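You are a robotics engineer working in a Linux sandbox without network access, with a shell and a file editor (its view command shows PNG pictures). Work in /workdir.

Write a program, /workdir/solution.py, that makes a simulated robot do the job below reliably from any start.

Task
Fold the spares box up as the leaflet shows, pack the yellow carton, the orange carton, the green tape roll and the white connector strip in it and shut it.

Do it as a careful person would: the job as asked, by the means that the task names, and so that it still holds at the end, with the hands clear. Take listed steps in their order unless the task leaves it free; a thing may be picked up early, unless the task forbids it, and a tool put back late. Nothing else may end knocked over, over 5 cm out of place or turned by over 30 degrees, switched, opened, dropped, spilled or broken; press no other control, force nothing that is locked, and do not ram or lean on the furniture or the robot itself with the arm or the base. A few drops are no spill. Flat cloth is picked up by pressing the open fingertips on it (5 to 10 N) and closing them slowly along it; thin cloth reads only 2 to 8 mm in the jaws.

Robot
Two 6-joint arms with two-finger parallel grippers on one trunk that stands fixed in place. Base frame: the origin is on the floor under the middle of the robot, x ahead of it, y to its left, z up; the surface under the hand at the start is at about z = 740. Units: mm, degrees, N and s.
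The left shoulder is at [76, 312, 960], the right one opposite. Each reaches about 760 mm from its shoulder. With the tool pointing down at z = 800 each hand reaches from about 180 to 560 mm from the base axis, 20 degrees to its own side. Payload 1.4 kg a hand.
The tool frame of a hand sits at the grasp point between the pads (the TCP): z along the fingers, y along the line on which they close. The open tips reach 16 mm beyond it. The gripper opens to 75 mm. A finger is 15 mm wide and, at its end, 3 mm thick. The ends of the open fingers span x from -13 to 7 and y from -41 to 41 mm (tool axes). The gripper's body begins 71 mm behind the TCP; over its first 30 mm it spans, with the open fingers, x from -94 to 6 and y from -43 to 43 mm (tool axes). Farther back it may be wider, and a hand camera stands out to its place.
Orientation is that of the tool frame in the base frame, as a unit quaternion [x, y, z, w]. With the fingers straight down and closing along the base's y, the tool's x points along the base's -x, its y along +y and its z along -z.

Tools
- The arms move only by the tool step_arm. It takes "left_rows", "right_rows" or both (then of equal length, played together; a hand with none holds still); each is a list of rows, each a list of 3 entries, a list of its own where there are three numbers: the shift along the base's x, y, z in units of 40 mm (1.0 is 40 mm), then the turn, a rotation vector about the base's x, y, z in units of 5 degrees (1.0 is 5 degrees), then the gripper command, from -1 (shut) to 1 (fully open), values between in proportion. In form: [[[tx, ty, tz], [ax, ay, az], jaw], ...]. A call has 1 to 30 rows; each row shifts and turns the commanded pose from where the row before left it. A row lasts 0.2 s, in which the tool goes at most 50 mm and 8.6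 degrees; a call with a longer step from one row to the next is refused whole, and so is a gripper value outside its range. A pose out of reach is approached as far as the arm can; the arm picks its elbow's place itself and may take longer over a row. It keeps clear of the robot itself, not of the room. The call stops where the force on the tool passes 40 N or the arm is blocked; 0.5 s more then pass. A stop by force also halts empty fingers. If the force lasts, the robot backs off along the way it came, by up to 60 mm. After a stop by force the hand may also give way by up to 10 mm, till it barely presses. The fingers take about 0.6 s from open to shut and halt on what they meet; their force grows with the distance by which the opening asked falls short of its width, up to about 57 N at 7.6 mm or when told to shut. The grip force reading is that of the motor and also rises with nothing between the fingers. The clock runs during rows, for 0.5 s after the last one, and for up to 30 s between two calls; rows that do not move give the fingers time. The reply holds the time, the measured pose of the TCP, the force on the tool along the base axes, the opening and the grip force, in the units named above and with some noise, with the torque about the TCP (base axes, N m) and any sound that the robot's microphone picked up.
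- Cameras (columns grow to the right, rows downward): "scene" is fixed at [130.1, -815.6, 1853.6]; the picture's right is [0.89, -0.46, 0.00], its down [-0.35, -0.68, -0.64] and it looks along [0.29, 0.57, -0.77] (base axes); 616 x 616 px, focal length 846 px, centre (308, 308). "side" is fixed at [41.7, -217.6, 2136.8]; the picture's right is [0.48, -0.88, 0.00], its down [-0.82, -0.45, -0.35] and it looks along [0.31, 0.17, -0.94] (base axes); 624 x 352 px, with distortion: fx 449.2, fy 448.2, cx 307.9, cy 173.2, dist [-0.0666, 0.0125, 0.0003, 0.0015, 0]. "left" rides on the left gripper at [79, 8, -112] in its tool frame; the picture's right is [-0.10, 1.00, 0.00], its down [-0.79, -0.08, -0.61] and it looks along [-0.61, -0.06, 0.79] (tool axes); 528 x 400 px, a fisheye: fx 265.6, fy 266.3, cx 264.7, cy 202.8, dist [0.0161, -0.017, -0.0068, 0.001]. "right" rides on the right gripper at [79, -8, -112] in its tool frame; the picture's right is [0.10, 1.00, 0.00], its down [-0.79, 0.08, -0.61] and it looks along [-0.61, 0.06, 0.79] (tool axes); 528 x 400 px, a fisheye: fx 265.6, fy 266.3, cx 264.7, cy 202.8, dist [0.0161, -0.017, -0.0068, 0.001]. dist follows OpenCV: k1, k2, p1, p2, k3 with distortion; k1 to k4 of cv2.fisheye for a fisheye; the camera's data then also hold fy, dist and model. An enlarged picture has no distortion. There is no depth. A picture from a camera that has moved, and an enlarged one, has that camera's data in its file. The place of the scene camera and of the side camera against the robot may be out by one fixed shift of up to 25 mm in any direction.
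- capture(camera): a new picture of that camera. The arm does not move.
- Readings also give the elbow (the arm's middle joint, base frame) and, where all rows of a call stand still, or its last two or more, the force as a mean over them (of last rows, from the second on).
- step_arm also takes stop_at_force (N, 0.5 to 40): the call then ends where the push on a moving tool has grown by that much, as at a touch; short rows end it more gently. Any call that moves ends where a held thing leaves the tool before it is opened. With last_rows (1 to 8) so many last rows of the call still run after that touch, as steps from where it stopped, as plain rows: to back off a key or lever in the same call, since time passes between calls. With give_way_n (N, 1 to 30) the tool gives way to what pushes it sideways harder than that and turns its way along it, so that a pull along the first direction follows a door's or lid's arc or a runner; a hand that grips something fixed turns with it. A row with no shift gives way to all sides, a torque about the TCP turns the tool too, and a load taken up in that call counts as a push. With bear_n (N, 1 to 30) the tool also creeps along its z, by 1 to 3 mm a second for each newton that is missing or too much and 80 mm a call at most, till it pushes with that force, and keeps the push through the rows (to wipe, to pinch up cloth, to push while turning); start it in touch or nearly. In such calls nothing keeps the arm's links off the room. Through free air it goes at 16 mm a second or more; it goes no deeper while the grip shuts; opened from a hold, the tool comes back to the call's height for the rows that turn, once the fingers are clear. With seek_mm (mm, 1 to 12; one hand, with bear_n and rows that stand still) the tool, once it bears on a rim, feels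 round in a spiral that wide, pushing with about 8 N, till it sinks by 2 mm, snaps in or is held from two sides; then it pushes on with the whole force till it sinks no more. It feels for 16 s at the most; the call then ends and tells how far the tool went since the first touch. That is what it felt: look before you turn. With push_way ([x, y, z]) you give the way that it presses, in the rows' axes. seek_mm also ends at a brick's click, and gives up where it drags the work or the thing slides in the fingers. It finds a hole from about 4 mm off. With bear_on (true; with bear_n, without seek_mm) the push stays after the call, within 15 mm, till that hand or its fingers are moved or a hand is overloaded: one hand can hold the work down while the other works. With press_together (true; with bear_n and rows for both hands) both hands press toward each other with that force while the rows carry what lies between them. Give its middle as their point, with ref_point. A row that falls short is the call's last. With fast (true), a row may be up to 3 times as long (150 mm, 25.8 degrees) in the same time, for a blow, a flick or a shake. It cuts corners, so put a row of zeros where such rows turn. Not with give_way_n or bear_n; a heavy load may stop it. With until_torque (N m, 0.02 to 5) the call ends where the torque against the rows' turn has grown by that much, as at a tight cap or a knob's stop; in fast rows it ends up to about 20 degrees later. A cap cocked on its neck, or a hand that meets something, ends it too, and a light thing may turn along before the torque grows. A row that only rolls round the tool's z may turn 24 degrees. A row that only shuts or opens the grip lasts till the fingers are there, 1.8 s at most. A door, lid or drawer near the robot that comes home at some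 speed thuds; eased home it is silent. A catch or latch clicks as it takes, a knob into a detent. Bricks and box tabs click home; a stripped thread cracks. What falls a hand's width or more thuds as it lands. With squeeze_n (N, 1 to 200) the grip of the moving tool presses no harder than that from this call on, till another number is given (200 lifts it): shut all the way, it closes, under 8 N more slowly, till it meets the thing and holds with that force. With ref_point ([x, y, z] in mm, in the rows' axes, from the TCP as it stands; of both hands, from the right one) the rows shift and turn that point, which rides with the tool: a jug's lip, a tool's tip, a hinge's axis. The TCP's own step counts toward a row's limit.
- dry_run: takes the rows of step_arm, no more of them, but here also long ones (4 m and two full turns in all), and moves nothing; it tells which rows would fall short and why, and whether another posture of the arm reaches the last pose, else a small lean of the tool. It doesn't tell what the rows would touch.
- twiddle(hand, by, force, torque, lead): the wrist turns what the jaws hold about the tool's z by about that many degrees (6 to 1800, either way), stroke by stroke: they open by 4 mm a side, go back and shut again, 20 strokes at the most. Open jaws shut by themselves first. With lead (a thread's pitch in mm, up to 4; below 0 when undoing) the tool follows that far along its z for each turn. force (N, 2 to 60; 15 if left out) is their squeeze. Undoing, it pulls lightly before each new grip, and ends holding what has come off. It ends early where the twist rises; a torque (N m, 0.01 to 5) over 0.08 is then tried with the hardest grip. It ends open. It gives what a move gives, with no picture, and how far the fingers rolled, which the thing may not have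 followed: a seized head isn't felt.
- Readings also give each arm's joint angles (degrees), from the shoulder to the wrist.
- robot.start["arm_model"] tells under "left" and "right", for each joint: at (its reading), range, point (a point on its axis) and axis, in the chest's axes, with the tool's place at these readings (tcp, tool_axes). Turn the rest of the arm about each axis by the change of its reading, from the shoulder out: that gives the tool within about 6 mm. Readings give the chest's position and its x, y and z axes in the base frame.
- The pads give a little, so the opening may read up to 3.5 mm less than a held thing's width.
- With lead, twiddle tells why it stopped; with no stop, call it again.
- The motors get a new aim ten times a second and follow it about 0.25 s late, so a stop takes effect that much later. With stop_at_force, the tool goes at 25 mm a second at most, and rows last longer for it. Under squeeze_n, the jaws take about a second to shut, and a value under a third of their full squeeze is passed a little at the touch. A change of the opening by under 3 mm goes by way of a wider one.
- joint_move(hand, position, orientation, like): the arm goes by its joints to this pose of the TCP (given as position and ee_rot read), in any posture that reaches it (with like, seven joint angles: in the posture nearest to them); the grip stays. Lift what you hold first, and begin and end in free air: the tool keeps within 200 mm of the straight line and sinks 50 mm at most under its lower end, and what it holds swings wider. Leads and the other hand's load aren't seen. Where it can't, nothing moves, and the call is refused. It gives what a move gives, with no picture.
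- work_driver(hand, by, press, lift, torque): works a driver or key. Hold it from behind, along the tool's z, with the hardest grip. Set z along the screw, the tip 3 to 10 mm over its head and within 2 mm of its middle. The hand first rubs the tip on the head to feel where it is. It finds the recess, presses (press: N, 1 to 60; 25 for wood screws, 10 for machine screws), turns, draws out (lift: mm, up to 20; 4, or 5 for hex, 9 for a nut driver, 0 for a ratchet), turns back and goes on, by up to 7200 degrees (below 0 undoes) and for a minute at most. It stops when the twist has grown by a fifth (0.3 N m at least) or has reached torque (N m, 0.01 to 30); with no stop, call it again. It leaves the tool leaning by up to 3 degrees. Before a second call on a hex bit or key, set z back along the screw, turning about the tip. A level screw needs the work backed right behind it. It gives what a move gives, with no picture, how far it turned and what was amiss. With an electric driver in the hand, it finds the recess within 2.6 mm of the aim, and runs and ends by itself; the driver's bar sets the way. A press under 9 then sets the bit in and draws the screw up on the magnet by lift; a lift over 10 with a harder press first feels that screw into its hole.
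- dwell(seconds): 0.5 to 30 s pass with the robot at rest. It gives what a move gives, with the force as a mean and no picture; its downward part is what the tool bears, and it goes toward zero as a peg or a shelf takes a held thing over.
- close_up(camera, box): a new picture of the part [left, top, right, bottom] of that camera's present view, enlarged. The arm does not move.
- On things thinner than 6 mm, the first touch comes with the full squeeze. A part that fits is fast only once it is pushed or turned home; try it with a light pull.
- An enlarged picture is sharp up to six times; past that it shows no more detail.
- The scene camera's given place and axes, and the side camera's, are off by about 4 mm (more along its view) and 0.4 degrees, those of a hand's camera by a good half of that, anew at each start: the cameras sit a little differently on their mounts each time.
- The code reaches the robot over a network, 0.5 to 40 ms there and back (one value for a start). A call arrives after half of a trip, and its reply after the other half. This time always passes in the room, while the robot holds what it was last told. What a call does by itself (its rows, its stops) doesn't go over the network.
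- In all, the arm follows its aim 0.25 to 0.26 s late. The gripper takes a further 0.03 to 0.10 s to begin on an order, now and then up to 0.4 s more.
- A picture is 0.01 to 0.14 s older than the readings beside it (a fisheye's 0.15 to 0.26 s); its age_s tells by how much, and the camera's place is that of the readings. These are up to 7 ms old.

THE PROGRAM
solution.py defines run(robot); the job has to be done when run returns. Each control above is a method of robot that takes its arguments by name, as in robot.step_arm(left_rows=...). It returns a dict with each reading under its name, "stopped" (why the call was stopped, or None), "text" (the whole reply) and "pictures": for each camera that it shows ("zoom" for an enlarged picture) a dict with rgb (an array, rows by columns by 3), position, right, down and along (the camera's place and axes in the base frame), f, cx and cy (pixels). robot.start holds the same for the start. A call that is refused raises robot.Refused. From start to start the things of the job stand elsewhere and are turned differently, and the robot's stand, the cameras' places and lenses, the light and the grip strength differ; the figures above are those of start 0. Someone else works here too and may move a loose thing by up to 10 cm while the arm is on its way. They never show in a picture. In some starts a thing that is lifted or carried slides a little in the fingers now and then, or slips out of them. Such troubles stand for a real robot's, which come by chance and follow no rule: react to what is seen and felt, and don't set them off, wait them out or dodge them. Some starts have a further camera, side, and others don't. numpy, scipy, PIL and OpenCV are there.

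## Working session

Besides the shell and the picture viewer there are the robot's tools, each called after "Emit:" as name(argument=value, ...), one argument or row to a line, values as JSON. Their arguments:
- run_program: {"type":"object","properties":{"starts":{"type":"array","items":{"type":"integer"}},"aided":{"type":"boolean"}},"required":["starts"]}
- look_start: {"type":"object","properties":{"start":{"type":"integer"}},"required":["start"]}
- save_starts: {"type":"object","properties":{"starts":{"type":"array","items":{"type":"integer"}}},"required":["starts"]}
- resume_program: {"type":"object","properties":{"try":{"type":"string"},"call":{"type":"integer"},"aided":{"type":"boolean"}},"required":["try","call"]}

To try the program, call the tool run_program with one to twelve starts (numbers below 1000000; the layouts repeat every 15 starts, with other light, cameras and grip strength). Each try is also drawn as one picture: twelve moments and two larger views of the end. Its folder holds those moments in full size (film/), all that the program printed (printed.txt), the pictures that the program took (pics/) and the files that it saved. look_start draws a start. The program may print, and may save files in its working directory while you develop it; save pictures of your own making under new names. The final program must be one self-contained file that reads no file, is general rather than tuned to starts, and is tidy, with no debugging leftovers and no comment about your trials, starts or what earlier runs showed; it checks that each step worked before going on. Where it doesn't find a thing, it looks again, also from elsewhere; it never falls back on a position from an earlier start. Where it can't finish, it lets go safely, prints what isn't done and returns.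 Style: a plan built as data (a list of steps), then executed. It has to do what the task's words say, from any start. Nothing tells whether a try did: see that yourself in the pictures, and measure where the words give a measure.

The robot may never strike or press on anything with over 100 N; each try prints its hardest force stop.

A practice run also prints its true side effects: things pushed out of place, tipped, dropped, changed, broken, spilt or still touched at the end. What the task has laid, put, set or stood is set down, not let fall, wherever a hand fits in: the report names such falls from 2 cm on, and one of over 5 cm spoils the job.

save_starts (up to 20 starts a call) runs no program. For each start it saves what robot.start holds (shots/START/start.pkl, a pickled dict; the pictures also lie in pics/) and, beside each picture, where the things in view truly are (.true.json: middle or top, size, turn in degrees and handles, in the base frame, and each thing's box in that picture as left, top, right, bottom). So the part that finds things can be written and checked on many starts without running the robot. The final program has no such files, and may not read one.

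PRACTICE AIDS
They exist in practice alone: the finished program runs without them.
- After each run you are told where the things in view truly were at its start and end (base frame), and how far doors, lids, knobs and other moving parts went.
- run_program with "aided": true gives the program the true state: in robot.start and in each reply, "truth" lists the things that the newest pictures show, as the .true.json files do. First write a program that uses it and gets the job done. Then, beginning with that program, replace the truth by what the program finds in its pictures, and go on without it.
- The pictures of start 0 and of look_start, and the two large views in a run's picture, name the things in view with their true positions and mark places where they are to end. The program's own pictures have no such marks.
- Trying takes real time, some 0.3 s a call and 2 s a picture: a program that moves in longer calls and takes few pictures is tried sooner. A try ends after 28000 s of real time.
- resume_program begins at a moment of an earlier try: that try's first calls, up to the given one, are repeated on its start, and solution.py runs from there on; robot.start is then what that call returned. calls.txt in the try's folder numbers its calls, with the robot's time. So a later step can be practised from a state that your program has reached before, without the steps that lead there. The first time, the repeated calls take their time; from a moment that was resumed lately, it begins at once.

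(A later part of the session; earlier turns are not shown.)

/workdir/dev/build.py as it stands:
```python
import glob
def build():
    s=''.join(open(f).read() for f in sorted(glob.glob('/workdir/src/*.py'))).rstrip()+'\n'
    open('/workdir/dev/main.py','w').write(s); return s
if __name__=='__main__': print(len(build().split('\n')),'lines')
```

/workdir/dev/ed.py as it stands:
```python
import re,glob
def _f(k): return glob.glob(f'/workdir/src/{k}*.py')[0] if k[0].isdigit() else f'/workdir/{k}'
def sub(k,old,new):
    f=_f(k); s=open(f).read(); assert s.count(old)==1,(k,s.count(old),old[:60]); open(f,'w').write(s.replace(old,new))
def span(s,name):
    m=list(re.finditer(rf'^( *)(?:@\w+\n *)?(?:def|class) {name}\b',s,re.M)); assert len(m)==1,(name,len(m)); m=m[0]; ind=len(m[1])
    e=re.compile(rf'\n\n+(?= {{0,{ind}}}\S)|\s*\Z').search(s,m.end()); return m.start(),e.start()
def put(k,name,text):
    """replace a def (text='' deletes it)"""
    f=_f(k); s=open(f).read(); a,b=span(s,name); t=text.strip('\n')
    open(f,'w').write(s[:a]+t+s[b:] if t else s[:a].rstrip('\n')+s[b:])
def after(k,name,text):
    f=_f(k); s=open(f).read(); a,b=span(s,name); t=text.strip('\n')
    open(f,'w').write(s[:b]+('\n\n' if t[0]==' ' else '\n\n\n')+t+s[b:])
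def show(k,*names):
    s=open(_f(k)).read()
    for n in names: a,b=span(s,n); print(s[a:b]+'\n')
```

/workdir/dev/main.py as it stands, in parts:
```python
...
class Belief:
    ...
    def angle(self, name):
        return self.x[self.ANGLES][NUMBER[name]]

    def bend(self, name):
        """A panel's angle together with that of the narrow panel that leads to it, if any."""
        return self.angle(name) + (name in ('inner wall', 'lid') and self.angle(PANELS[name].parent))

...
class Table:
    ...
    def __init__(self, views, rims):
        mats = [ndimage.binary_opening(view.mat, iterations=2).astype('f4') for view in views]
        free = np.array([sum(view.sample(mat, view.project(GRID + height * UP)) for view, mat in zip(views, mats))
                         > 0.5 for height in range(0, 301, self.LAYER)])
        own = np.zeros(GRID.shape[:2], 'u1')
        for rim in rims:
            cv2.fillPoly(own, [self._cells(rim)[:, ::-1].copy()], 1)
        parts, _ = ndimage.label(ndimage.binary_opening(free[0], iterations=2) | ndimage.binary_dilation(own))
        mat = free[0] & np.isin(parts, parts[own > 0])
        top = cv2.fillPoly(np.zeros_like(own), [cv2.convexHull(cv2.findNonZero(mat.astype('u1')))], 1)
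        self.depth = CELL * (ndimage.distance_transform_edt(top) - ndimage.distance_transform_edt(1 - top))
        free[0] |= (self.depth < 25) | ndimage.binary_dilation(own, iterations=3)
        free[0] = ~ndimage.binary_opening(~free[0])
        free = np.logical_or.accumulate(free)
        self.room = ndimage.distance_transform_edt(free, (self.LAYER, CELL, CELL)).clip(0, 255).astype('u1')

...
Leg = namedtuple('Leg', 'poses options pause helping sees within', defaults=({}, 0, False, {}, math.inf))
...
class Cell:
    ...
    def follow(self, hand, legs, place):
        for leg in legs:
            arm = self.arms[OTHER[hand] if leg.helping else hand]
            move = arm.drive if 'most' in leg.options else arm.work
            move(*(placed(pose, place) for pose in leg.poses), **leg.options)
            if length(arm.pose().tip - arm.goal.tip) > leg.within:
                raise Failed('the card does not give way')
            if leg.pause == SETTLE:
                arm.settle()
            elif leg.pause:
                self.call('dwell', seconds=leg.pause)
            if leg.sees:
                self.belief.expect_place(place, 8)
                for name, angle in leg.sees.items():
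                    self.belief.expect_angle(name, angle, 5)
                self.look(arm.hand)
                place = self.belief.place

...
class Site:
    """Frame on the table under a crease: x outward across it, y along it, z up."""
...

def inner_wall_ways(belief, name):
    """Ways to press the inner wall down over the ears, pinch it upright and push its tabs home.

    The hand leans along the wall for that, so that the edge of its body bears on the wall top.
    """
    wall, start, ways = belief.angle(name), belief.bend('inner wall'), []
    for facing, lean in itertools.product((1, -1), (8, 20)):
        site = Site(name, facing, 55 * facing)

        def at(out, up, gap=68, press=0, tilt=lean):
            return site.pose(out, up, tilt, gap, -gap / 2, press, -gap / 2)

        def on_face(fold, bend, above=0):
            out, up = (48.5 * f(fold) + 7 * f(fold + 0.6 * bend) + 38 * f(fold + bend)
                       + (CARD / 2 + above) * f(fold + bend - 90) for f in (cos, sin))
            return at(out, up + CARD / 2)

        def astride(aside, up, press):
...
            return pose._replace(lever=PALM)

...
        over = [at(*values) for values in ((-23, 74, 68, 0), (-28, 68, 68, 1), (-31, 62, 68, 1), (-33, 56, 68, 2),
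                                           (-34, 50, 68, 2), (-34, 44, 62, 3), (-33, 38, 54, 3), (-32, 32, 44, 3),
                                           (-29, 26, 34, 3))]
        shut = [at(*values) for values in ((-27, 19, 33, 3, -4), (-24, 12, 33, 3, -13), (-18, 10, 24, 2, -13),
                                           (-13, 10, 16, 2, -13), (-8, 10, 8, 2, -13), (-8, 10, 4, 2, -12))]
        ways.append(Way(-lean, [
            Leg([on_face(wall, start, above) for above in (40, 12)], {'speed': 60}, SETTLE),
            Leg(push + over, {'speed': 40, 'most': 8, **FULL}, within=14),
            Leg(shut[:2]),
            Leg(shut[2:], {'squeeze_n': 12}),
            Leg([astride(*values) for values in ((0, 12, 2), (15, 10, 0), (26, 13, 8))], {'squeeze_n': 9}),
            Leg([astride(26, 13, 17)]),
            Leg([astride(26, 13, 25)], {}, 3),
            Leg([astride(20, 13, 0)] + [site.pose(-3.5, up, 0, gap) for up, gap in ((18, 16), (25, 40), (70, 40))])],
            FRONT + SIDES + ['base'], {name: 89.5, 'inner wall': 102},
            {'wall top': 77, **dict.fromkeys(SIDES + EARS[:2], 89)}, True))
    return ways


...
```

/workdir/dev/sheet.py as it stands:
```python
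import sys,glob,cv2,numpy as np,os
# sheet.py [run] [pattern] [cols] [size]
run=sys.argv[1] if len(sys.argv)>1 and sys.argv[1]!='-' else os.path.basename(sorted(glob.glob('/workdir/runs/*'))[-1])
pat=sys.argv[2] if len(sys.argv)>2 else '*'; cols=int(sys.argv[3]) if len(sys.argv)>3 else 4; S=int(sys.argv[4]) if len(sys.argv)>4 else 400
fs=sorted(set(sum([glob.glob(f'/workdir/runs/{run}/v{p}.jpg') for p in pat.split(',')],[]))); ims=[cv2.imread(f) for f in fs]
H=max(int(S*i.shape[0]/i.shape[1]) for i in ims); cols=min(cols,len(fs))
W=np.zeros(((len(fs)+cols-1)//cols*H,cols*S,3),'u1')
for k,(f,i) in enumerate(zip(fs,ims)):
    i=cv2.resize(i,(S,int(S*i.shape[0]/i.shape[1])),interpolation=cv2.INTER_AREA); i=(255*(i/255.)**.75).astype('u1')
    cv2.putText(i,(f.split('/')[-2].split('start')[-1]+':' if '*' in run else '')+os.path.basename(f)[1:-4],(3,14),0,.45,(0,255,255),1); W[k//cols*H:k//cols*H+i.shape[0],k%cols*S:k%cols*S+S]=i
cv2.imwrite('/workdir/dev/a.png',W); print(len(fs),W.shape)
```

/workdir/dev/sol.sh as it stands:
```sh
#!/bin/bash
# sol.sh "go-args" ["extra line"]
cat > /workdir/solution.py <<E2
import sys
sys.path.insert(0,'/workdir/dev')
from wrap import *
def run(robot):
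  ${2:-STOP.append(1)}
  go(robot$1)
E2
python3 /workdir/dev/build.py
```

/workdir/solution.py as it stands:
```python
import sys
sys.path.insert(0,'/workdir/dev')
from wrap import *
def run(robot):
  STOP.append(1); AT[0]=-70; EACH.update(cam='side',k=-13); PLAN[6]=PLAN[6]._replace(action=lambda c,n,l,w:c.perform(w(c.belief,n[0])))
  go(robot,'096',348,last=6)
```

Emit:
resume_program(
  try="096_start0",
  call=348,
  aided=true,
)

```text
start 0: the program ran to its end; ended at 906 s after 39 calls; force stops 0; side effects: sb box lid is still touched; picture: runs/100_start0/film.png
truly, at the start (base frame, mm): spares box middle [489.0, -187.0, 741.0], turned 19.0 degrees; yellow carton middle [335.0, 202.0, 749.0], turned -115.0 degrees; spares box inside top [488.0, -185.0, 743.0], turned 19.0 degrees; orange carton middle [475.0, 176.0, 749.0], turned -90.0 degrees; green tape roll middle [645.0, 43.0, 749.0], turned 128.0 degrees; white connector strip middle [571.0, 167.0, 748.0], turned -160.0 degrees; ring burr middle [355.0, 540.0, 752.0], turned -90.0 degrees; spares box left back ear middle [350.0, -124.0, 741.0], turned to 0.0 degrees (shut 90.0, open 0.0); brass thumb nut middle [355.0, 465.0, 747.0], turned -90.0 degrees; spares box left lid wing middle [325.0, -22.0, 741.0], turned to 0.0 degrees (shut 90.0, open 0.0); coffee grinder middle [495.0, 465.0, 808.0], turned -90.0 degrees; spares box left side middle [384.0, -223.0, 741.0], turned to 0.0 degrees (shut 90.0, open 0.0); rusty burr middle [355.0, 375.0, 755.0], turned -90.0 degrees; spares box back wall middle [454.0, -87.0, 741.0], turned to -0.0 degrees (shut 90.0, open 0.0); spares box lid middle [421.0, 8.0, 741.0], turned to 0.0 degrees (shut 90.0, open 0.0); hopper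 lid middle [470.0, 625.0, 754.0], turned -90.0 degrees
truly, at the end (base frame, mm): spares box middle [393.0, -179.0, 742.0], turned 16.0 degrees; yellow carton middle [335.0, 202.0, 749.0], turned -115.0 degrees; spares box inside top [393.0, -177.0, 743.0], turned 16.0 degrees; orange carton middle [475.0, 176.0, 749.0], turned -90.0 degrees; green tape roll middle [645.0, 43.0, 749.0], turned 128.0 degrees; white connector strip middle [571.0, 167.0, 748.0], turned -160.0 degrees; spares box lid flap middle [308.0, 111.0, 742.0], turned to 0.5 degrees (shut 90.0, open 0.0); spares box lid middle [335.0, 19.0, 741.0], turned to 0.0 degrees (shut 90.0, open 0.0); spares box inner wall middle [418.0, -265.0, 799.0], turned to 39.8 degrees (shut 90.0, open 0.0); spares box wall top middle [424.0, -284.0, 783.0], turned to 54.1 degrees (shut 90.0, open 0.0); spares box left lid wing middle [238.0, -6.0, 741.0], turned to 0.1 degrees (shut 90.0, open 0.0); spares box front wall middle [420.0, -271.0, 761.0], turned to 52.3 degrees (shut 90.0, open 0.0); spares box right lid wing middle [431.0, 50.0, 742.0], turned to 0.2 degrees (shut 90.0, open 0.0); spares box left front ear middle [359.0, -274.0, 768.0], turned to 83.7 degrees (shut 90.0, open 0.0); spares box right front ear middle [474.0, -240.0, 768.0], turned to 83.1 degrees (shut 90.0, open 0.0); spares box back wall middle [363.0, -77.0, 742.0], turned to -0.1 degrees (shut 90.0, open 0.0)
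truly, parts that move: spares box left back ear turns from 90 (shut) to 0 (open) degrees: 0 at the start, 0 to 0 on the way, 0 at the end; spares box left lid wing turns from 90 (shut) to 0 (open) degrees: 0 at the start, 0 to 0.1 on the way, 0.1 at the end; spares box left side turns from 90 (shut) to 0 (open) degrees: 0 at the start, 0 to 90 on the way, 85.2 at the end; spares box back wall turns from 90 (shut) to 0 (open) degrees: -0 at the start, -0.1 to -0 on the way, -0.1 at the end; spares box lid turns from 90 (shut) to 0 (open) degrees: 0 at the start, 0 to 0 on the way, 0 at the end; spares box lid flap turns from 90 (shut) to 0 (open) degrees: 0.5 at the start, 0.5 to 0.5 on the way, 0.5 at the end; spares box inner wall turns from 90 (shut) to 0 (open) degrees: 9.1 at the start, 9.1 to 70.5 on the way, 39.8 at the end; spares box right lid wing turns from 90 (shut) to 0 (open) degrees: 0.2 at the start, 0.2 to 0.2 on the way, 0.2 at the end
[r fw m-8 held] 367 @-53,26 g32/1 d-1,1,-3 F0,-2,-5 fw88 wt89 iw53 lfe90 rfe90 ls89
369 @-57,12 g34/2 d-1,2,-3 F0,0,-3 fw89 wt97 iw60 lfe90 rfe90 ls90
371 @-74,10 g31/11 d-1,3,2 F0,0,-2 fw90 wt91 iw67 lfe90 rfe90 ls90
   !! 372 row 4 (right): the held thing left the tool  [-0.9  1.3 22.3] [-1.2  1.1  3. ]
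      lag r 0,9,-12,13,2,0 mm 1,-7,-4 q 9,33,115,34,91,-8 g25/4
375 @-78,50 g23/8 d6,2,1 F0,0,-8 fw89 wt91 iw70 lfe90 rfe90 ls89
377 @-78,50 g22/5 d6,1,1 F0,0,-17 fw89 wt91 iw70 lfe90 rfe90 ls89
379 @-78,50 g22/5 d5,2,-1 F0,0,-25 fw89 wt91 iw70 lfe90 rfe90 ls89
384 @-78,70 g40/0 d7,1,0 F0,0,0 fw52 wt54 iw40 lfe84 rfe83 ls85
384   r g23 fw89 wt92 iw70 lfe90 rfe90 ls89 387 seen 389,-178,16 /393,-179,16 t0 fw=52/52 wt=71/54 iw=41/40 lfe=89/84 rfe=89/83 ls=86/? rs=87/? [194.5 229. ]
CK 387 step 6
```

```bash
cd /workdir/dev && python3 - <<'EOF'
from ed import *
sub('70','''((-27, 19, 33, 3, -4), (-24, 12, 33, 3, -13), (-18, 10, 24, 2, -13),
                                           (-13, 10, 16, 2, -13), (-8, 10, 8, 2, -13), (-8, 10, 4, 2, -12))]
''','''((-27, 20, 33, 3, -4), (-23, 14, 32, 3, -13), (-18, 13, 24, 4, -13),
                                           (-13, 13, 16, 5, -13), (-8, 13, 8, 6, -13), (-8, 13, 4, 6, -12))]
''')
sub('70',"Leg(shut[2:], {'squeeze_n': 12}),","Leg(shut[2:4], {'squeeze_n': 40}),\n            Leg(shut[4:]),")
EOF
python3 build.py
```

```text
1923 lines
```

Emit:
resume_program(
  try="096_start0",
  call=348,
  aided=true,
)

```text
start 0: the program ran to its end; ended at 909 s after 42 calls; force stops 0; side effects: sb box lid is still touched; picture: runs/101_start0/film.png
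truly, at the start (base frame, mm): spares box middle [489.0, -187.0, 741.0], turned 19.0 degrees; yellow carton middle [335.0, 202.0, 749.0], turned -115.0 degrees; spares box inside top [488.0, -185.0, 743.0], turned 19.0 degrees; orange carton middle [475.0, 176.0, 749.0], turned -90.0 degrees; green tape roll middle [645.0, 43.0, 749.0], turned 128.0 degrees; white connector strip middle [571.0, 167.0, 748.0], turned -160.0 degrees; ring burr middle [355.0, 540.0, 752.0], turned -90.0 degrees; spares box left back ear middle [350.0, -124.0, 741.0], turned to 0.0 degrees (shut 90.0, open 0.0); brass thumb nut middle [355.0, 465.0, 747.0], turned -90.0 degrees; spares box left lid wing middle [325.0, -22.0, 741.0], turned to 0.0 degrees (shut 90.0, open 0.0); coffee grinder middle [495.0, 465.0, 808.0], turned -90.0 degrees; spares box left side middle [384.0, -223.0, 741.0], turned to 0.0 degrees (shut 90.0, open 0.0); rusty burr middle [355.0, 375.0, 755.0], turned -90.0 degrees; spares box back wall middle [454.0, -87.0, 741.0], turned to -0.0 degrees (shut 90.0, open 0.0); spares box lid middle [421.0, 8.0, 741.0], turned to 0.0 degrees (shut 90.0, open 0.0); hopper lid middle [470.0, 625.0, 754.0], turned -90.0 degrees
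truly, at the end (base frame, mm): spares box middle [396.0, -178.0, 742.0], turned 17.0 degrees; yellow carton middle [335.0, 202.0, 749.0], turned -115.0 degrees; spares box inside top [395.0, -177.0, 743.0], turned 17.0 degrees; orange carton middle [475.0, 176.0, 749.0], turned -90.0 degrees; green tape roll middle [645.0, 43.0, 749.0], turned 128.0 degrees; white connector strip middle [571.0, 167.0, 748.0], turned -160.0 degrees; spares box lid flap middle [309.0, 111.0, 742.0], turned to 0.5 degrees (shut 90.0, open 0.0); spares box lid middle [337.0, 19.0, 741.0], turned to 0.0 degrees (shut 90.0, open 0.0); spares box wall top middle [418.0, -254.0, 790.0], turned to 90.4 degrees (shut 90.0, open 0.0); spares box left lid wing middle [240.0, -7.0, 741.0], turned to 0.1 degrees (shut 90.0, open 0.0); spares box front wall middle [419.0, -257.0, 766.0], turned to 89.4 degrees (shut 90.0, open 0.0); spares box inner wall middle [417.0, -250.0, 766.0], turned to 88.7 degrees (shut 90.0, open 0.0); spares box right lid wing middle [432.0, 51.0, 742.0], turned to 0.2 degrees (shut 90.0, open 0.0); spares box left front ear middle [363.0, -270.0, 766.0], turned to 89.6 degrees (shut 90.0, open 0.0); spares box right front ear middle [473.0, -237.0, 766.0], turned to 89.6 degrees (shut 90.0, open 0.0); spares box back wall middle [366.0, -77.0, 742.0], turned to -0.1 degrees (shut 90.0, open 0.0)
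truly, parts that move: spares box left back ear turns from 90 (shut) to 0 (open) degrees: 0 at the start, 0 to 0 on the way, 0 at the end; spares box left lid wing turns from 90 (shut) to 0 (open) degrees: 0 at the start, 0 to 0.1 on the way, 0.1 at the end; spares box left side turns from 90 (shut) to 0 (open) degrees: 0 at the start, 0 to 90.1 on the way, 89.5 at the end; spares box back wall turns from 90 (shut) to 0 (open) degrees: -0 at the start, -0.1 to -0 on the way, -0.1 at the end; spares box lid turns from 90 (shut) to 0 (open) degrees: 0 at the start, 0 to 0.1 on the way, 0 at the end; spares box lid flap turns from 90 (shut) to 0 (open) degrees: 0.5 at the start, 0.5 to 0.5 on the way, 0.5 at the end; spares box inner wall turns from 90 (shut) to 0 (open) degrees: 9.1 at the start, 9.1 to 111.2 on the way, 88.7 at the end; spares box right lid wing turns from 90 (shut) to 0 (open) degrees: 0.2 at the start, 0.2 to 0.2 on the way, 0.2 at the end
[r fw m-8 held] 368 @-53,26 g34/1 d-2,2,-6 F0,-1,-6 fw88 wt88 iw55 lfe89 rfe89 ls89
370 @-59,14 g34/2 d-3,3,-4 F0,0,-3 fw90 wt95 iw61 lfe91 rfe91 ls90
372 @-68,13 g17/9 d-2,-1,-1 F0,0,-5 fw90 wt69 iw109 lfe91 rfe91 ls90
374 @-74,13 g14/30 d-2,-2,1 F0,0,-6 fw90 wt69 iw111 lfe90 rfe90 ls90
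   !! 375 row 5 (right): the held thing left the tool  [ 0.5  0.5 22.4] [0.5 1.2 5.4]
      lag r 1,12,-16,17,2,1 mm 1,0,-5 q 9,35,113,36,92,-8 g9/4
   !! 377  ['heard: click, click']
378 @-78,50 g9/13 d12,-5,-1 F0,0,-8 fw90 wt84 iw97 lfe90 rfe90 ls89
380 @-78,50 g9/13 d12,-4,-2 F0,0,-17 fw90 wt88 iw93 lfe90 rfe90 ls89
382 @-78,50 g9/13 d10,-4,-5 F0,0,-25 fw90 wt90 iw90 lfe90 rfe90 ls89
387 @-78,70 g40/0 d5,-1,1 F0,0,0 fw89 wt90 iw89 lfe90 rfe90 ls90
387   r g9 fw90 wt92 iw89 lfe90 rfe90 ls89 390 seen 391,-175,17 /396,-178,17 t0 fw=89/89 wt=79/90 iw=112/89 lfe=89/90 rfe=89/90 ls=89/? rs=91/? [188.  229.5]
CK 390 step 6
```

```bash
cd /workdir/dev && python3 - <<'EOF'
from ed import *
put('70','inner_wall_ways','''
def inner_wall_ways(belief, name):
    """Ways to press the inner wall down over the ears, pinch it upright and push its tabs home.

    The pinch leans inward, which lifts the tabs as they slide over the base. For the last push
    the hand leans along the wall, so that the edge of its body bears on the wall top.
    """
    wall, start, ways = belief.angle(name), belief.bend('inner wall'), []
    for facing, lean in itertools.product((1, -1), (8, 18, 0)):
        site = Site(name, facing, 55 * facing)

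        def at(out, up, gap=68, press=0, tilt=lean):
            return site.pose(out, up, tilt, gap, -gap / 2, press, -gap / 2)

        def on_face(fold, bend, above=0):
            out, up = (48.5 * f(fold) + 7 * f(fold + 0.7 * bend) + 36 * f(fold + bend)
                       + (CARD / 2 + above) * f(fold + bend - 90) for f in (cos, sin))
            return at(out, up + CARD / 2)

        def astride(aside, up, press):
            pose = Site(name, facing, 55 * facing, aside * facing).pose(-3.5, up, 0, 4, 0, press)
            return pose._replace(lever=PALM)

        push = [on_face(*angles) for angles in np.linspace((wall, start), (72, start + 8), 4)]
        over = [at(*values) for values in ((-23, 74, 68, 0), (-28, 68, 68, 1), (-31, 62, 68, 1), (-33, 56, 68, 2),
                                           (-34, 50, 68, 2), (-34, 44, 62, 3), (-33, 38, 54, 3), (-32, 32, 44, 3),
                                           (-29, 26, 34, 3))]
        ways.append(Way(-abs(lean - 8), [
            Leg([on_face(wall, start, above) for above in (40, 12)], {'speed': 60}, SETTLE),
            Leg(push + [pose for pose in over if pose.tip[2] < push[-1].tip[2]],
                {'speed': 40, 'most': 8, **FULL}, within=14),
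            Leg([at(-27, 20, 33, 3, -4), at(-23, 14, 32, 3, -13)]),
            Leg([at(out, 13, gap, 5, -13) for out, gap in ((-18, 24), (-13, 16), (-8, 8), (-8, 4), (-8, 4))],
                {'squeeze_n': 40}),
            Leg([astride(0, 12, 2)], {'squeeze_n': 9}),
            Leg([astride(15, 10, 0), astride(26, 13, 8), astride(26, 13, 17)]),
            Leg([astride(26, 13, 25)], {'jolts': 1}, 4),
            Leg([astride(20, 13, 0)] + [site.pose(-3.5, up, 0, gap) for up, gap in ((18, 16), (25, 40), (70, 40))],
                FULL)],
            FRONT + SIDES + ['base'], {name: 89.5, 'inner wall': 92},
            {'wall top': 87, **dict.fromkeys(SIDES + EARS[:2], 89)}, True))
    return ways
''')
sub('60',"move = arm.drive if 'most' in leg.options else arm.work","move = arm.drive if 'most' in leg.options else arm.move if 'jolts' in leg.options else arm.work")
sub('45',"self.depth = CELL * (ndimage.distance_transform_edt(top) - ndimage.distance_transform_edt(1 - top))",
 "self.depth = CELL * (ndimage.distance_transform_edt(top) - ndimage.distance_transform_edt(1 - top) - 2)")
sub('45',"(self.depth < 25)","(self.depth < 15)")
EOF
./sol.sh ",'101',390,verb={7:[1],8:[1]}" ; time python3 mock.py 0 | tail -3
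```

```text
1924 lines
L0 [l rlw m168] [l rlw m405] [l rlw m480 held] [r slide 471,-295,24 m20] [r llw m120] [r llw m182] [l llw m401] [r llw m480 held] |7 5s| [r lf m164] [l lf m340] |8 0s| [r pick yello t0 l34 s0] -> box -42,-30,0 [r pick orang t0 l12 s0] -> box 42,-30,0 [l pick white t0 l30 s0] -> table 315,35,240 [r pick white t180 l0 s0] -> box -42,44,180 [l pick green t270 l40 s0] -> table 315,35,0 [r pick green t30 l0 s0] -> box 42,44,210 |9 1s| [r slide 391,-145,8 m20] [l l m45] |10 38s| [l l m27] |11 0s| |12 0s| END
real	0m45.407s
user	0m45.351s
sys	0m0.191s
```

Emit:
resume_program(
  try="101_start0",
  call=390,
  aided=true,
)

```text
start 0: the program ran to its end; ended at 1241 s after 123 calls; force stops 0; side effects: sb box is still touched; picture: runs/102_start0/film.png
truly, at the start (base frame, mm): spares box middle [489.0, -187.0, 741.0], turned 19.0 degrees; yellow carton middle [335.0, 202.0, 749.0], turned -115.0 degrees; spares box inside top [488.0, -185.0, 743.0], turned 19.0 degrees; orange carton middle [475.0, 176.0, 749.0], turned -90.0 degrees; green tape roll middle [645.0, 43.0, 749.0], turned 128.0 degrees; white connector strip middle [571.0, 167.0, 748.0], turned -160.0 degrees; ring burr middle [355.0, 540.0, 752.0], turned -90.0 degrees; spares box left back ear middle [350.0, -124.0, 741.0], turned to 0.0 degrees (shut 90.0, open 0.0); brass thumb nut middle [355.0, 465.0, 747.0], turned -90.0 degrees; spares box left lid wing middle [325.0, -22.0, 741.0], turned to 0.0 degrees (shut 90.0, open 0.0); coffee grinder middle [495.0, 465.0, 808.0], turned -90.0 degrees; spares box left side middle [384.0, -223.0, 741.0], turned to 0.0 degrees (shut 90.0, open 0.0); rusty burr middle [355.0, 375.0, 755.0], turned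 -90.0 degrees; spares box back wall middle [454.0, -87.0, 741.0], turned to -0.0 degrees (shut 90.0, open 0.0); spares box lid middle [421.0, 8.0, 741.0], turned to 0.0 degrees (shut 90.0, open 0.0); hopper lid middle [470.0, 625.0, 754.0], turned -90.0 degrees
truly, at the end (base frame, mm): spares box middle [403.0, -181.0, 741.0], turned 17.0 degrees; yellow carton middle [335.0, 202.0, 749.0], turned -115.0 degrees; spares box inside top [403.0, -180.0, 743.0], turned 17.0 degrees; orange carton middle [475.0, 176.0, 749.0], turned -90.0 degrees; green tape roll middle [645.0, 43.0, 749.0], turned 128.0 degrees; white connector strip middle [571.0, 167.0, 748.0], turned -160.0 degrees; spares box inner wall middle [426.0, -252.0, 766.0], turned to 89.1 degrees (shut 90.0, open 0.0); spares box left side middle [320.0, -207.0, 766.0], turned to 89.2 degrees (shut 90.0, open 0.0); spares box front wall middle [428.0, -259.0, 766.0], turned to 89.4 degrees (shut 90.0, open 0.0); spares box wall top middle [427.0, -256.0, 790.0], turned to 90.1 degrees (shut 90.0, open 0.0); spares box left front ear middle [372.0, -273.0, 766.0], turned to 89.6 degrees (shut 90.0, open 0.0); spares box right side middle [486.0, -155.0, 766.0], turned to 89.2 degrees (shut 90.0, open 0.0); spares box right lid wing middle [415.0, 42.0, 759.0], turned to 103.6 degrees (shut 90.0, open 0.0); spares box left back ear middle [321.0, -121.0, 766.0], turned to 82.4 degrees (shut 90.0, open 0.0); spares box right front ear middle [482.0, -239.0, 766.0], turned to 89.6 degrees (shut 90.0, open 0.0); spares box right back ear middle [436.0, -84.0, 766.0], turned to 80.5 degrees (shut 90.0, open 0.0)
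truly, parts that move: spares box left back ear turns from 90 (shut) to 0 (open) degrees: 0 at the start, 0 to 82.7 on the way, 82.4 at the end; spares box left lid wing turns from 90 (shut) to 0 (open) degrees: 0 at the start, 0 to 0.1 on the way, 0.1 at the end; spares box left side turns from 90 (shut) to 0 (open) degrees: 0 at the start, 0 to 90.1 on the way, 89.2 at the end; spares box back wall turns from 90 (shut) to 0 (open) degrees: -0 at the start, -0.1 to 0.1 on the way, 0.1 at the end; spares box lid turns from 90 (shut) to 0 (open) degrees: 0 at the start, -0.1 to 0.5 on the way, -0 at the end; spares box lid flap turns from 90 (shut) to 0 (open) degrees: 0.5 at the start, 0.5 to 0.7 on the way, 0.7 at the end; spares box inner wall turns from 90 (shut) to 0 (open) degrees: 9.1 at the start, 9.1 to 111.2 on the way, 89.1 at the end; spares box right lid wing turns from 90 (shut) to 0 (open) degrees: 0.2 at the start, 0.2 to 172 on the way, 103.6 at the end
[l rlw m168] 407   l g43/0N(-4,1,3) rlw0 | g36/12N(-8,2,1) rlw62 | g54/0N(0,-2,-2) rlw34
409 seen 396,-183,17 /396,-181,17 t0 rlw=32/34 [135.5 163.5]
[l rlw m404] 419   l g2/36N(-7,-1,-1) rlw68 | g2/37N(-5,0,-5) rlw136 | g40/0N(0,1,-3) rlw81
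421 seen 398,-187,17 /401,-185,17 t0 rlw=79/81 [156.5 228.5]
[l rlw m480 held] 434   l g0/44N(5,1,1) rlw157 | g0/44N(-2,3,-8) rlw94
436 seen 398,-184,17 /402,-182,17 t0 rlw=73/94 [147.  170.5]
[l rlw m480 held] 445   l g0/44N(7,2,0) rlw160 | g0/44N(-2,3,-7) rlw95
447 seen 397,-183,17 /402,-182,17 t0 rlw=73/95 [143. 167.]
[l rlw m480 held] 456   l g0/43N(5,3,-2) rlw169 | g0/44N(-1,3,-7) rlw102
458 seen 398,-184,17 /402,-182,17 t0 rlw=72/102 [160. 189.]
[l rlw m480 held] 467   l g0/40N(4,5,-1) rlw169 | g0/40N(-3,2,-7) rlw102
469 seen 398,-183,17 /402,-182,17 t0 rlw=72/102 [159.5 182.5]
[l rlw m480 held] 478   l g0/44N(2,5,-2) rlw172 | g0/44N(-3,1,-7) rlw104
480 seen 399,-183,17 /403,-182,17 t0 rlw=72/104 [160. 180.]
[l rlw m480 held] 489   l g0/42N(2,6,-2) rlw172 | g0/42N(-2,2,-7) rlw104
491 seen 398,-183,17 /403,-181,17 t0 rlw=73/104 [145.5 170. ]
[l rlw m480 held] 500   l g0/40N(2,4,-2) rlw172 | g0/40N(-3,2,-7) rlw104
502 seen 399,-183,17 /403,-181,17 t0 rlw=72/104 [158.  181.5]
[l rlw m480 held] 511   l g0/40N(1,4,-2) rlw172 | g0/40N(-2,1,-7) rlw104
513 seen 399,-183,17 /403,-181,17 t0 rlw=72/104 [162.5 181.5]

FAILED at 513 the left lid wing does not stay folded
```

```bash
cd /workdir/dev && cat ../src/40_vision.py; cat vt.py; python3 sheet.py 102_start0 '0421*,0436*,0480*' 3 528
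```

```text
# ---------------------------------------------------------------- pictures

# Kinds of edge: the end of a bright face, card against something else, card against card.
FACE_END, SILHOUETTE, SHADE = range(3)
Outline = namedtuple('Outline', 'panel kind points pixels normals')
MAT_TONES = (-0.18, -0.2, 4.7)
GRIPPER_IN_VIEW = np.array([(172, 140), (356, 140), (470, 285), (415, 400), (113, 400), (58, 285)])


class View:
    """A hand camera's picture with its colours as logarithms, taken against those of the mat."""

    def __init__(self, picture, hand, motors, way):
        self.hand, self.motors, self.way = hand, motors.copy(), way.copy()
        self.focal = np.array([picture['f'], picture['fy']])
        self.centre = np.array([picture['cx'], picture['cy']])
        self.lens = np.array([*picture['dist'][::-1], 1.0])
        chain = forward(hand, motors)
        axes = np.array([picture['right'], picture['down'], picture['along']], float).T
        self.mount = chain.rot.T @ axes, chain.rot.T @ (picture['position'] - chain.tip)
        self.rot, self.eye = axes, np.array(picture['position'], float)

        red, green, blue = cv2.split(cv2.GaussianBlur(picture['rgb'].astype('f4'), (0, 0), 0.7) + 2)
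        tones = np.log([red / green, blue / green, green + 8])
        greenish = tones[:, (abs(tones[0] + 0.2) < 0.13) & (green > 25)]
        self.warm, self.blue, self.light = tones - np.median(
            np.c_[greenish, np.transpose([MAT_TONES] * 300)], axis=1).astype('f4')[:, None, None]
        self.card = (abs(self.warm - 0.44) < 0.16) & (self.blue > -0.5) & (self.warm - self.blue > 0.39)
        self.mat = (abs(self.warm) < 0.12) & (abs(self.blue) < 0.12)
        self.brown = 2.5 * red - 1.5 * green
        grey = ((abs(self.warm - 0.21) < 0.09) & (self.blue > 0.04) | (green < 14)).astype('u1')
        self.grey = cv2.morphologyEx(grey, cv2.MORPH_OPEN, np.ones((5, 5), 'u1'))
        gripper = self.grey * cv2.fillPoly((green < 8).astype('u1'), [GRIPPER_IN_VIEW], 1)
        self.clear = (cv2.dilate(gripper, np.ones((9, 9), 'u1')) == 0).astype('f4')

    def project(self, points):
        x, y, z = np.moveaxis((points - self.eye) @ self.rot, -1, 0)
        across = np.hypot(x, y) + 1e-9
        angle = np.minimum(np.arctan2(across, z), 1.5)
        scale = angle * np.polyval(self.lens, angle * angle) / across
        return np.stack([x * scale, y * scale], -1) * self.focal + self.centre

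    @staticmethod
    def sample(image, pixels):
        return cv2.remap(image.astype('f4', copy=False), pixels.astype('f4'), None, cv2.INTER_LINEAR)

    def edge_strength(self, outline, reach):
        """How much each half-pixel step along each normal looks like that kind of edge."""
        steps = np.arange(-reach - 3, reach + 3.1, 0.5)
        line = outline.pixels[:, None] + outline.normals[:, None] * steps[:, None]
        brown, tan, light, card, clear = (self.sample(image, line) for image in (
            self.brown, self.warm - self.blue / 2, self.light, self.card, self.clear))
        strength = np.choose(outline.kind[:, None], [
            (brown[:, 4:-8] - brown[:, 8:-4]) / (abs(brown[:, 1:-11]) + 25),
            (tan[:, 3:-9] - tan[:, 9:-3]) * 0.7 * (1 - 0.6 * card[:, 12:]),
            abs(light[:, 4:-8] - light[:, 8:-4]) * card[:, 11:-1]])
        return np.maximum(strength, 0) * card[:, 1:-11] * (clear[:, 12:] > 0.99)


class Belief:
    """Kalman estimate of the blank's place and folds and of the errors of both arms."""

    PLACE, LIFT, ANGLES = slice(0, 3), slice(3, 6), slice(6, 6 + len(PANELS))
    # Rows: joint zero, passing joint error, joint play, sag per N m, camera mount.
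    ARM_MEAN = [[0] * 6, [0] * 6, [0.17, 0.12, 0.03, 0.5, 0.45, 0.95],
                [0, 0, 0, 0.9, 0.2, 0.1], [0, 0, 1, 0, 0, 0]]
    ARM_SPREAD = [[0.8, 1.5, 1.5, 2, 2, 2.5], [0.1, 0.15, 0.15, 0.35, 0.35, 0.4],
                  [0.06, 0.06, 0.04, 0.2, 0.15, 0.25], [0.01, 0.08, 0.12, 0.4, 0.3, 0.2],
                  [1.5, 1.5, 2.5, 0.3, 0.3, 0.3]]
    FIRST = {'left': ANGLES.stop, 'right': ANGLES.stop + 30}

    def __init__(self):
        mean, spread = np.ravel(self.ARM_MEAN), np.ravel(self.ARM_SPREAD)
        self.x = np.r_[np.zeros(self.ANGLES.stop), mean, mean]
        self.cov = np.diag(np.r_[15, 15, 4, 0.2, 0.1, 0.1, [0.3] * len(PANELS), spread, spread] ** 2)
        self.seen_at = {hand: np.zeros(6) for hand in SIDE}
        self.heeded = np.ones(len(PANELS), bool)

    @property
    def place(self):
        return self.x[self.PLACE].copy()

    @property
    def angles(self):
        return self.x[self.ANGLES].copy()

    def angle(self, name):
        return self.x[self.ANGLES][NUMBER[name]]

    def bend(self, name):
        """A panel's angle together with that of the narrow panel that leads to it, if any."""
        return self.angle(name) + (name in ('inner wall', 'lid') and self.angle(PANELS[name].parent))

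    def frames(self):
        return panel_frames(self.place, self.angles, self.x[self.LIFT])

    def _reset(self, index, value, spread):
        self.x[index] = value
        self.cov[index, :] = self.cov[:, index] = 0
        self.cov[index, index] = spread ** 2

    def expect_place(self, place, spread):
        for index, scale in enumerate((1, 1, 0.35)):
            self._reset(index, place[index], spread * scale)
        for index, small in zip(range(3, 6), (0.3, 0.2, 0.2)):
            self._reset(index, 0, small)

    def expect_angle(self, name, angle, spread):
        self._reset(self.ANGLES.start + NUMBER[name], angle, spread)

    def _arm(self, hand):
        return self.x[self.FIRST[hand]:][:30].reshape(5, 6)

    @staticmethod
    def _weight(chain):
        return joint_torques(chain, chain.tip + chain.rot @ (-35, 0, -146), -10 * UP)

    def joint_error(self, hand, chain, way):
        """True joint angles less the motors' readings."""
        zero, passing, play, sag, _ = self._arm(hand)
        return zero + passing - play * way + sag * self._weight(chain)

    def aim(self, view):
        """Give the view its true camera pose."""
        error = self.joint_error(view.hand, forward(view.hand, view.motors), view.way)
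        chain = forward(view.hand, view.motors + error)
        mount = self._arm(view.hand)[4]
        view.rot = chain.rot @ turn(mount[3:]) @ view.mount[0]
        view.eye = chain.tip + chain.rot @ (view.mount[1] + mount[:3])
        return chain

    def forget_posture(self, view):
        """The passing joint errors fade as the arm moves on."""
        keep = math.exp(-abs(view.motors - self.seen_at[view.hand]).max() / 25 - 0.05)
        self.seen_at[view.hand] = view.motors
        index = self.FIRST[view.hand] + np.arange(6, 12)
        self.x[index] *= keep
        self.cov[index, :] *= keep
        self.cov[:, index] *= keep
        self.cov[index, index] += (1 - keep ** 2) * np.square(self.ARM_SPREAD[1])

    def locate(self, views, spread):
        """Search far round the expected place for the one at which the blank covers most card."""
        points = np.vstack([0.85 * rim + 0.15 * rim.mean(0)
                            for rim in rim_points(panel_frames((0, 0, 0), self.angles))])[::3]
        signs = [((view.card - 0.35) * view.clear).astype('f4') for view in views]
        random, best = np.random.default_rng(0), self.place[None]
        for view in views:
            self.aim(view)
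        for scatter in (1, 0.5, 0.25, 0.12, 0.06, 0.03):
            guesses = best[random.integers(len(best), size=800)]
            guesses = np.vstack([best, guesses + scatter * spread * random.normal(0, (1, 1, 0.35), (800, 3))])
            moved = np.array([at_place(points, guess) for guess in guesses])
            score = sum(view.sample(sign, view.project(moved)).sum(1) for view, sign in zip(views, signs))
            score -= (((guesses - self.place) * (1, 1, 3) / spread) ** 2).sum(1)
            best = guesses[np.argsort(-score)[:20]]
        self.expect_place((*best[0, :2], wrap(best[0, 2])), 14)

    def outline(self, view):
        """The edge points that should show in the picture."""
        rots, shifts = frames = self.frames()
        rot, fold = rots[EDGE_PANEL], self.angles[EDGE_CREASE] * (EDGE_CREASE > 0)
        points = np.einsum('nij,nj->ni', rot[:, :, :2], EDGES[:, 1:3]) + shifts[EDGE_PANEL]
        along = np.einsum('nij,nj->ni', rot[:, :, :2], EDGES[:, 3:5])
        outward = np.cross(along, rot[:, :, 2])
        inside = np.sign(((view.eye - points) * rot[:, :, 2]).sum(1))[:, None]
        face = rot[:, :, 2] * inside
        across = np.cross(along, view.eye - points) * inside
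        across /= np.linalg.norm(across, axis=1)[:, None] + 1e-9
        breadth, cut = (across * outward).sum(1), -CARD * np.minimum((across * face).sum(1), 0)
        points += CARD / 2 * (face - outward * (np.minimum(fold, 90) / 90)[:, None] * (inside > 0))

        hidden = cast_rays(frames, view.eye, points - 2 * outward, EDGE_PANEL)[0]
        covered, backed = cast_rays(frames, view.eye, points + across * (cut + 2)[:, None], EDGE_PANEL)
        backed |= covered
        bright = (EDGE_CREASE == 0) & (face[:, 2] > 0.55) & (breadth > 0.15) & (~backed | (cut > 0.7))
        kind = np.where(bright, FACE_END, np.where(backed, SHADE, SILHOUETTE))
        points += across * (cut * (kind == SILHOUETTE) * np.where(EDGE_CREASE, 0.5, 1))[:, None]
        pixels, beyond = view.project(np.array([points, points + across]))
        normals = (view.project(points + along) - pixels)[:, ::-1] * (1, -1)
        normals *= (np.sign(((beyond - pixels) * normals).sum(1))
                    / (np.linalg.norm(normals, axis=1) + 1e-9))[:, None]
        shown = (~hidden & self.heeded[EDGE_PANEL] & ((EDGE_CREASE == 0) | (fold > 40))
                 & ((kind != SHADE) | (breadth > 0.15)) & (view.sample(view.clear, pixels[None])[0] > 0.5))
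        return Outline(EDGE_PANEL[shown], kind[shown], points[shown], pixels[shown], normals[shown])

    def _slopes(self, view, chain, outline):
        """How far each outline point moves along its normal for a unit of each unknown."""
        moved = view.project(outline.points + 0.1 * np.eye(3)[:, None])
        pull = ((moved - outline.pixels) * outline.normals).sum(2).T / 0.1

        def about(axes, points):
            axes = np.asarray(axes) * RAD
            return np.cross(outline.points, pull) @ axes.T + pull @ np.cross(points, axes).T

        rots, shifts = self.frames()
        slopes = np.zeros((len(pull), len(self.x)))
        slopes[:, [0, 1, 3]] = pull
        slopes[:, [4, 5, 2]] = about(np.eye(3), shifts[0])
        axes = [rot @ crease_axis(panel) for rot, panel in zip(rots, PANELS.values())]
        creases = shifts + [rot[:, :2] @ panel.crease for rot, panel in zip(rots, PANELS.values())]
        slopes[:, self.ANGLES] = about(axes, creases) * CARRIED[outline.panel]
        slopes[:, self.ANGLES.start] = 0
        joints = about(chain.axes, chain.points)
        first = self.FIRST[view.hand]
        slopes[:, first:first + 30] = -np.hstack(
            [joints, joints, -joints * view.way, joints * self._weight(chain),
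             pull @ chain.rot, about(chain.rot.T, view.eye)])
        return slopes

    def _search(self, view, prior, reach=45):
        """Move to the best of many random guesses, so that the fit starts near the truth."""
        chain, outline = self.aim(view), self.outline(view)
        if len(outline.panel) < 20:
            return
        root = np.linalg.cholesky(self.cov)
        left, size, right = np.linalg.svd(self._slopes(view, chain, outline) @ root, False)
        modes = max(1, int((size > 0.8 * math.sqrt(len(left))).sum()))
        shapes, right = (left * size)[:, :modes], right[:modes]
        start = right @ np.linalg.solve(root, self.x - prior)
        strength = np.minimum(view.edge_strength(outline, reach) / 0.2, 1)
        strength[outline.kind == SHADE] *= 0.7
        random, rows = np.random.default_rng(0), np.arange(len(left))
        best = np.zeros((1, modes))
        for scatter, blur in ((1.3, 13), (0.6, 9), (0.3, 7), (0.15, 5), (0.07, 3)):
            near = ndimage.uniform_filter1d(ndimage.maximum_filter1d(strength ** 2, blur), blur)
            guesses = best[random.integers(len(best), size=1200)]
            guesses = np.vstack([best, guesses + scatter * random.normal(size=guesses.shape)])
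            columns = np.clip(np.rint(2 * (guesses @ shapes.T + reach)), 0, 4 * reach).astype(int)
            score = near[rows, columns].sum(1) - 0.7 * ((guesses + start) ** 2).sum(1)
            best = guesses[np.argsort(-score)[:25]]
        self.x = self.x + root @ right.T @ best[0]

    def _refine(self, view, prior):
        """Fit to the nearest edges; gives the information matrix after the picture."""
        known = total = np.linalg.inv(self.cov)
        for reach in (8, 5, 3, 2):
            chain, outline = self.aim(view), self.outline(view)
            if len(outline.panel) < 20:
                break
            strength = view.edge_strength(outline, reach)
            steps, rows = np.arange(-reach, reach + 0.1, 0.5), np.arange(len(strength))
            peak = (strength * np.exp(-0.5 * (steps / reach) ** 2))[:, 1:-1].argmax(1) + 1
            before, top, after = (strength[rows, peak + k] for k in (-1, 0, 1))
            offset = steps[peak] + np.clip((after - before) / (2 * top - before - after + 1e-6), -1, 1) / 4
            slopes, offset = self._slopes(view, chain, outline)[top > 0.08], offset[top > 0.08]
            change, trust = np.zeros(len(self.x)), np.array([1, 0.6, 0.2])[outline.kind[top > 0.08]]
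            for scale in np.geomspace(reach, max(0.8, reach / 4), 5):
                weight = trust * (1 + ((offset - slopes @ change) / scale) ** 2) ** -2 / (2 * max(scale, 1)) ** 2
                total = known + slopes.T * weight @ slopes
                change = np.linalg.solve(total, slopes.T * weight @ offset - known @ (self.x - prior))
            self.x = self.x + change
        return total

    def support(self, view):
        """For each panel, how many of its edge points are found, and how many should be."""
        self.aim(view)
        outline = self.outline(view)
        if not len(outline.panel):
            return np.zeros((2, len(PANELS)))
        found = view.edge_strength(outline, 1).max(1) > 0.09
        due = view.sample(view.grey, (outline.pixels - 3 * outline.normals)[None])[0] < 0.5
        worth = np.where(outline.kind == SHADE, 0.5, 1)
        return np.array([np.bincount(outline.panel, worth * w, len(PANELS)) for w in (found, due | found)])

    def _misfit(self, view):
        """How many pixels show the mat where card should be, or card where none should be."""
        drawn = np.zeros(view.card.shape, 'u1')
        for rim in rim_points(self.frames()):
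            cv2.fillPoly(drawn, [np.rint(view.project(rim)).astype('i4')], 1)
        return np.count_nonzero(np.where(drawn, view.mat, view.card))

    def score(self, view):
        found, due = self.support(view).sum(1)
        return found - 0.35 * due

    def _fit(self, view, prior):
        """The better of two searches, each refined."""
        fits = []
        for _ in range(2):
            self._search(view, prior)
            information = self._refine(view, prior)
            fits.append((self.score(view), self.x.copy(), information))
            _, best, information = max(fits, key=lambda fit: fit[0])
            self.x = best.copy()
        return information

    def _scan(self, view, name, expected):
        """Try a fold at all the angles that it can have."""
        scores = {}
        for angle in np.arange(-6, 136, 2.0):
            self.expect_angle(name, angle, 4)
            scores[angle] = (self.score(view) - 0.004 * self._misfit(view)
                             - 0.05 * abs(angle - expected))
        self.expect_angle(name, max(scores, key=scores.get), 4)

    def update(self, view, loose=()):
        """Take a picture in, with the loose folds at any angle. False if it doesn't match."""
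        self.forget_posture(view)
        before, cov = self.x.copy(), self.cov.copy()
        prior = before.copy()
        if loose:
            expected = {name: self.angle(name) for name in loose}
            self.heeded = ~CARRIED[:, [NUMBER[name] for name in loose]].any(1)
            self._fit(view, prior)
            self.heeded[:] = True
            for name in list(loose) * min(2, len(loose)):
                self._scan(view, name, expected[name])
                prior[self.ANGLES][NUMBER[name]] = self.angle(name)
        information = self._fit(view, prior)
        found, due = self.support(view).sum(1)
        matched = found >= 30 and found >= 0.5 * due
        if matched:
            cov = np.linalg.inv(information)
            self.cov = (cov + cov.T) / 2
        else:
            self.x, self.cov = before, cov
        self.aim(view)
        return matched


def find_blank(views):
    """The belief that fits the pictures best, with the flat blank lying either way round."""
    rough, fits = Belief(), []
    rough.expect_place((*np.mean([view.eye[:2] for view in views], 0), 0), 1)
    rough.locate(views, 200)
    for place in (rough.place, (*at_place(np.array([0, 137, 0]), rough.place)[:2], rough.place[2] + 180)):
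        belief = Belief()
        belief.expect_place(place, 1)
        belief.locate(views, 20)
        scores = [belief.score(view) for view in sorted(views, key=lambda view: length(view.eye[:2] - place[:2]))
                  if belief.update(view)]
        fits.append((sum(scores), len(scores), belief))
    _, count, belief = max(fits, key=lambda fit: fit[0])
    if count < 3:
        raise Failed('the blank is not to be seen')
    for view in views:
        belief.aim(view)
    return belief
# vt.py runs... : refit logged pictures from a perturbed prior; overlays in /tmp/vt
import sys,glob; sys.path.insert(0,'/workdir/dev')
import build; build.build()
from wrap import *
os.makedirs('/workdir/runs/000_vt',exist_ok=True); [os.remove(f) for f in glob.glob('/workdir/runs/000_vt/*')]
rng=np.random.default_rng(1); E=[]; T=[]; A=[]; pert=float(os.environ.get('PERT',8))
for run in sys.argv[1:]:
  run,*only=run.split(':'); run=os.path.basename(glob.glob(f'/workdir/runs/{run}*')[0])
  for l in load(run):
    if only and str(l['n']) not in only: continue
    B=pickle.loads(l['belief']); B.heeded=np.ones(15,bool); loose=l.get('loose') or []; tr=l.get('all',l['truth']); b=l['truth'].get('spares box')
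    if pert:
        for n in list(PANELS)[1:]:
            if n in tr: B.expect_angle(n,tr[n]['now'],2)
        B.expect_place(B.place+rng.normal(size=3)*(pert,pert,pert/4),14)
    v=View(l['pic'],l['hand'],l['motors'],l['way']); t=time.time(); ok=B.update(v,loose); sup=B.support(v); T.append(time.time()-t)
    e=B.place-[*b['centre'][:2],b['yaw']] if b else np.zeros(3); e[2]=(e[2]+180)%360-180; f,d=sup.sum(1); E.append([*e,f,f/(d+.1)])
    ae=[B.angle(n)-l['truth'][n]['now'] for n in loose if n in l['truth']]; A+=ae; s2=sup@CARRIED
    if only or not ok or length(e*(1,1,3))>11 or max(map(abs,ae),default=0)>3 or any(s2[0,NUMBER[n]]<max(6,.5*s2[1,NUMBER[n]]) for n in loose):
        print(run[:3],l['n'],ok,sup.sum(1),e,[(short(n),round(B.angle(n)),l['truth'].get(n,{}).get('now'),*s2[:,NUMBER[n]].astype(int).tolist()) for n in loose])
        cv2.imwrite(f'/workdir/runs/000_vt/v{run[:3]}_{l["n"]}.jpg',draw(l['pic']['rgb'],B,v))
E=np.array(E); print(len(E),'sd',E[:,:3].std(0),'found',np.percentile(E[:,3],[5,50]),'part',np.percentile(E[:,4]*100,[5,25,50]),'angle sd %.1f'%np.std(A),'time %.1f'%np.mean(T))
3 (400, 1584, 3)
```

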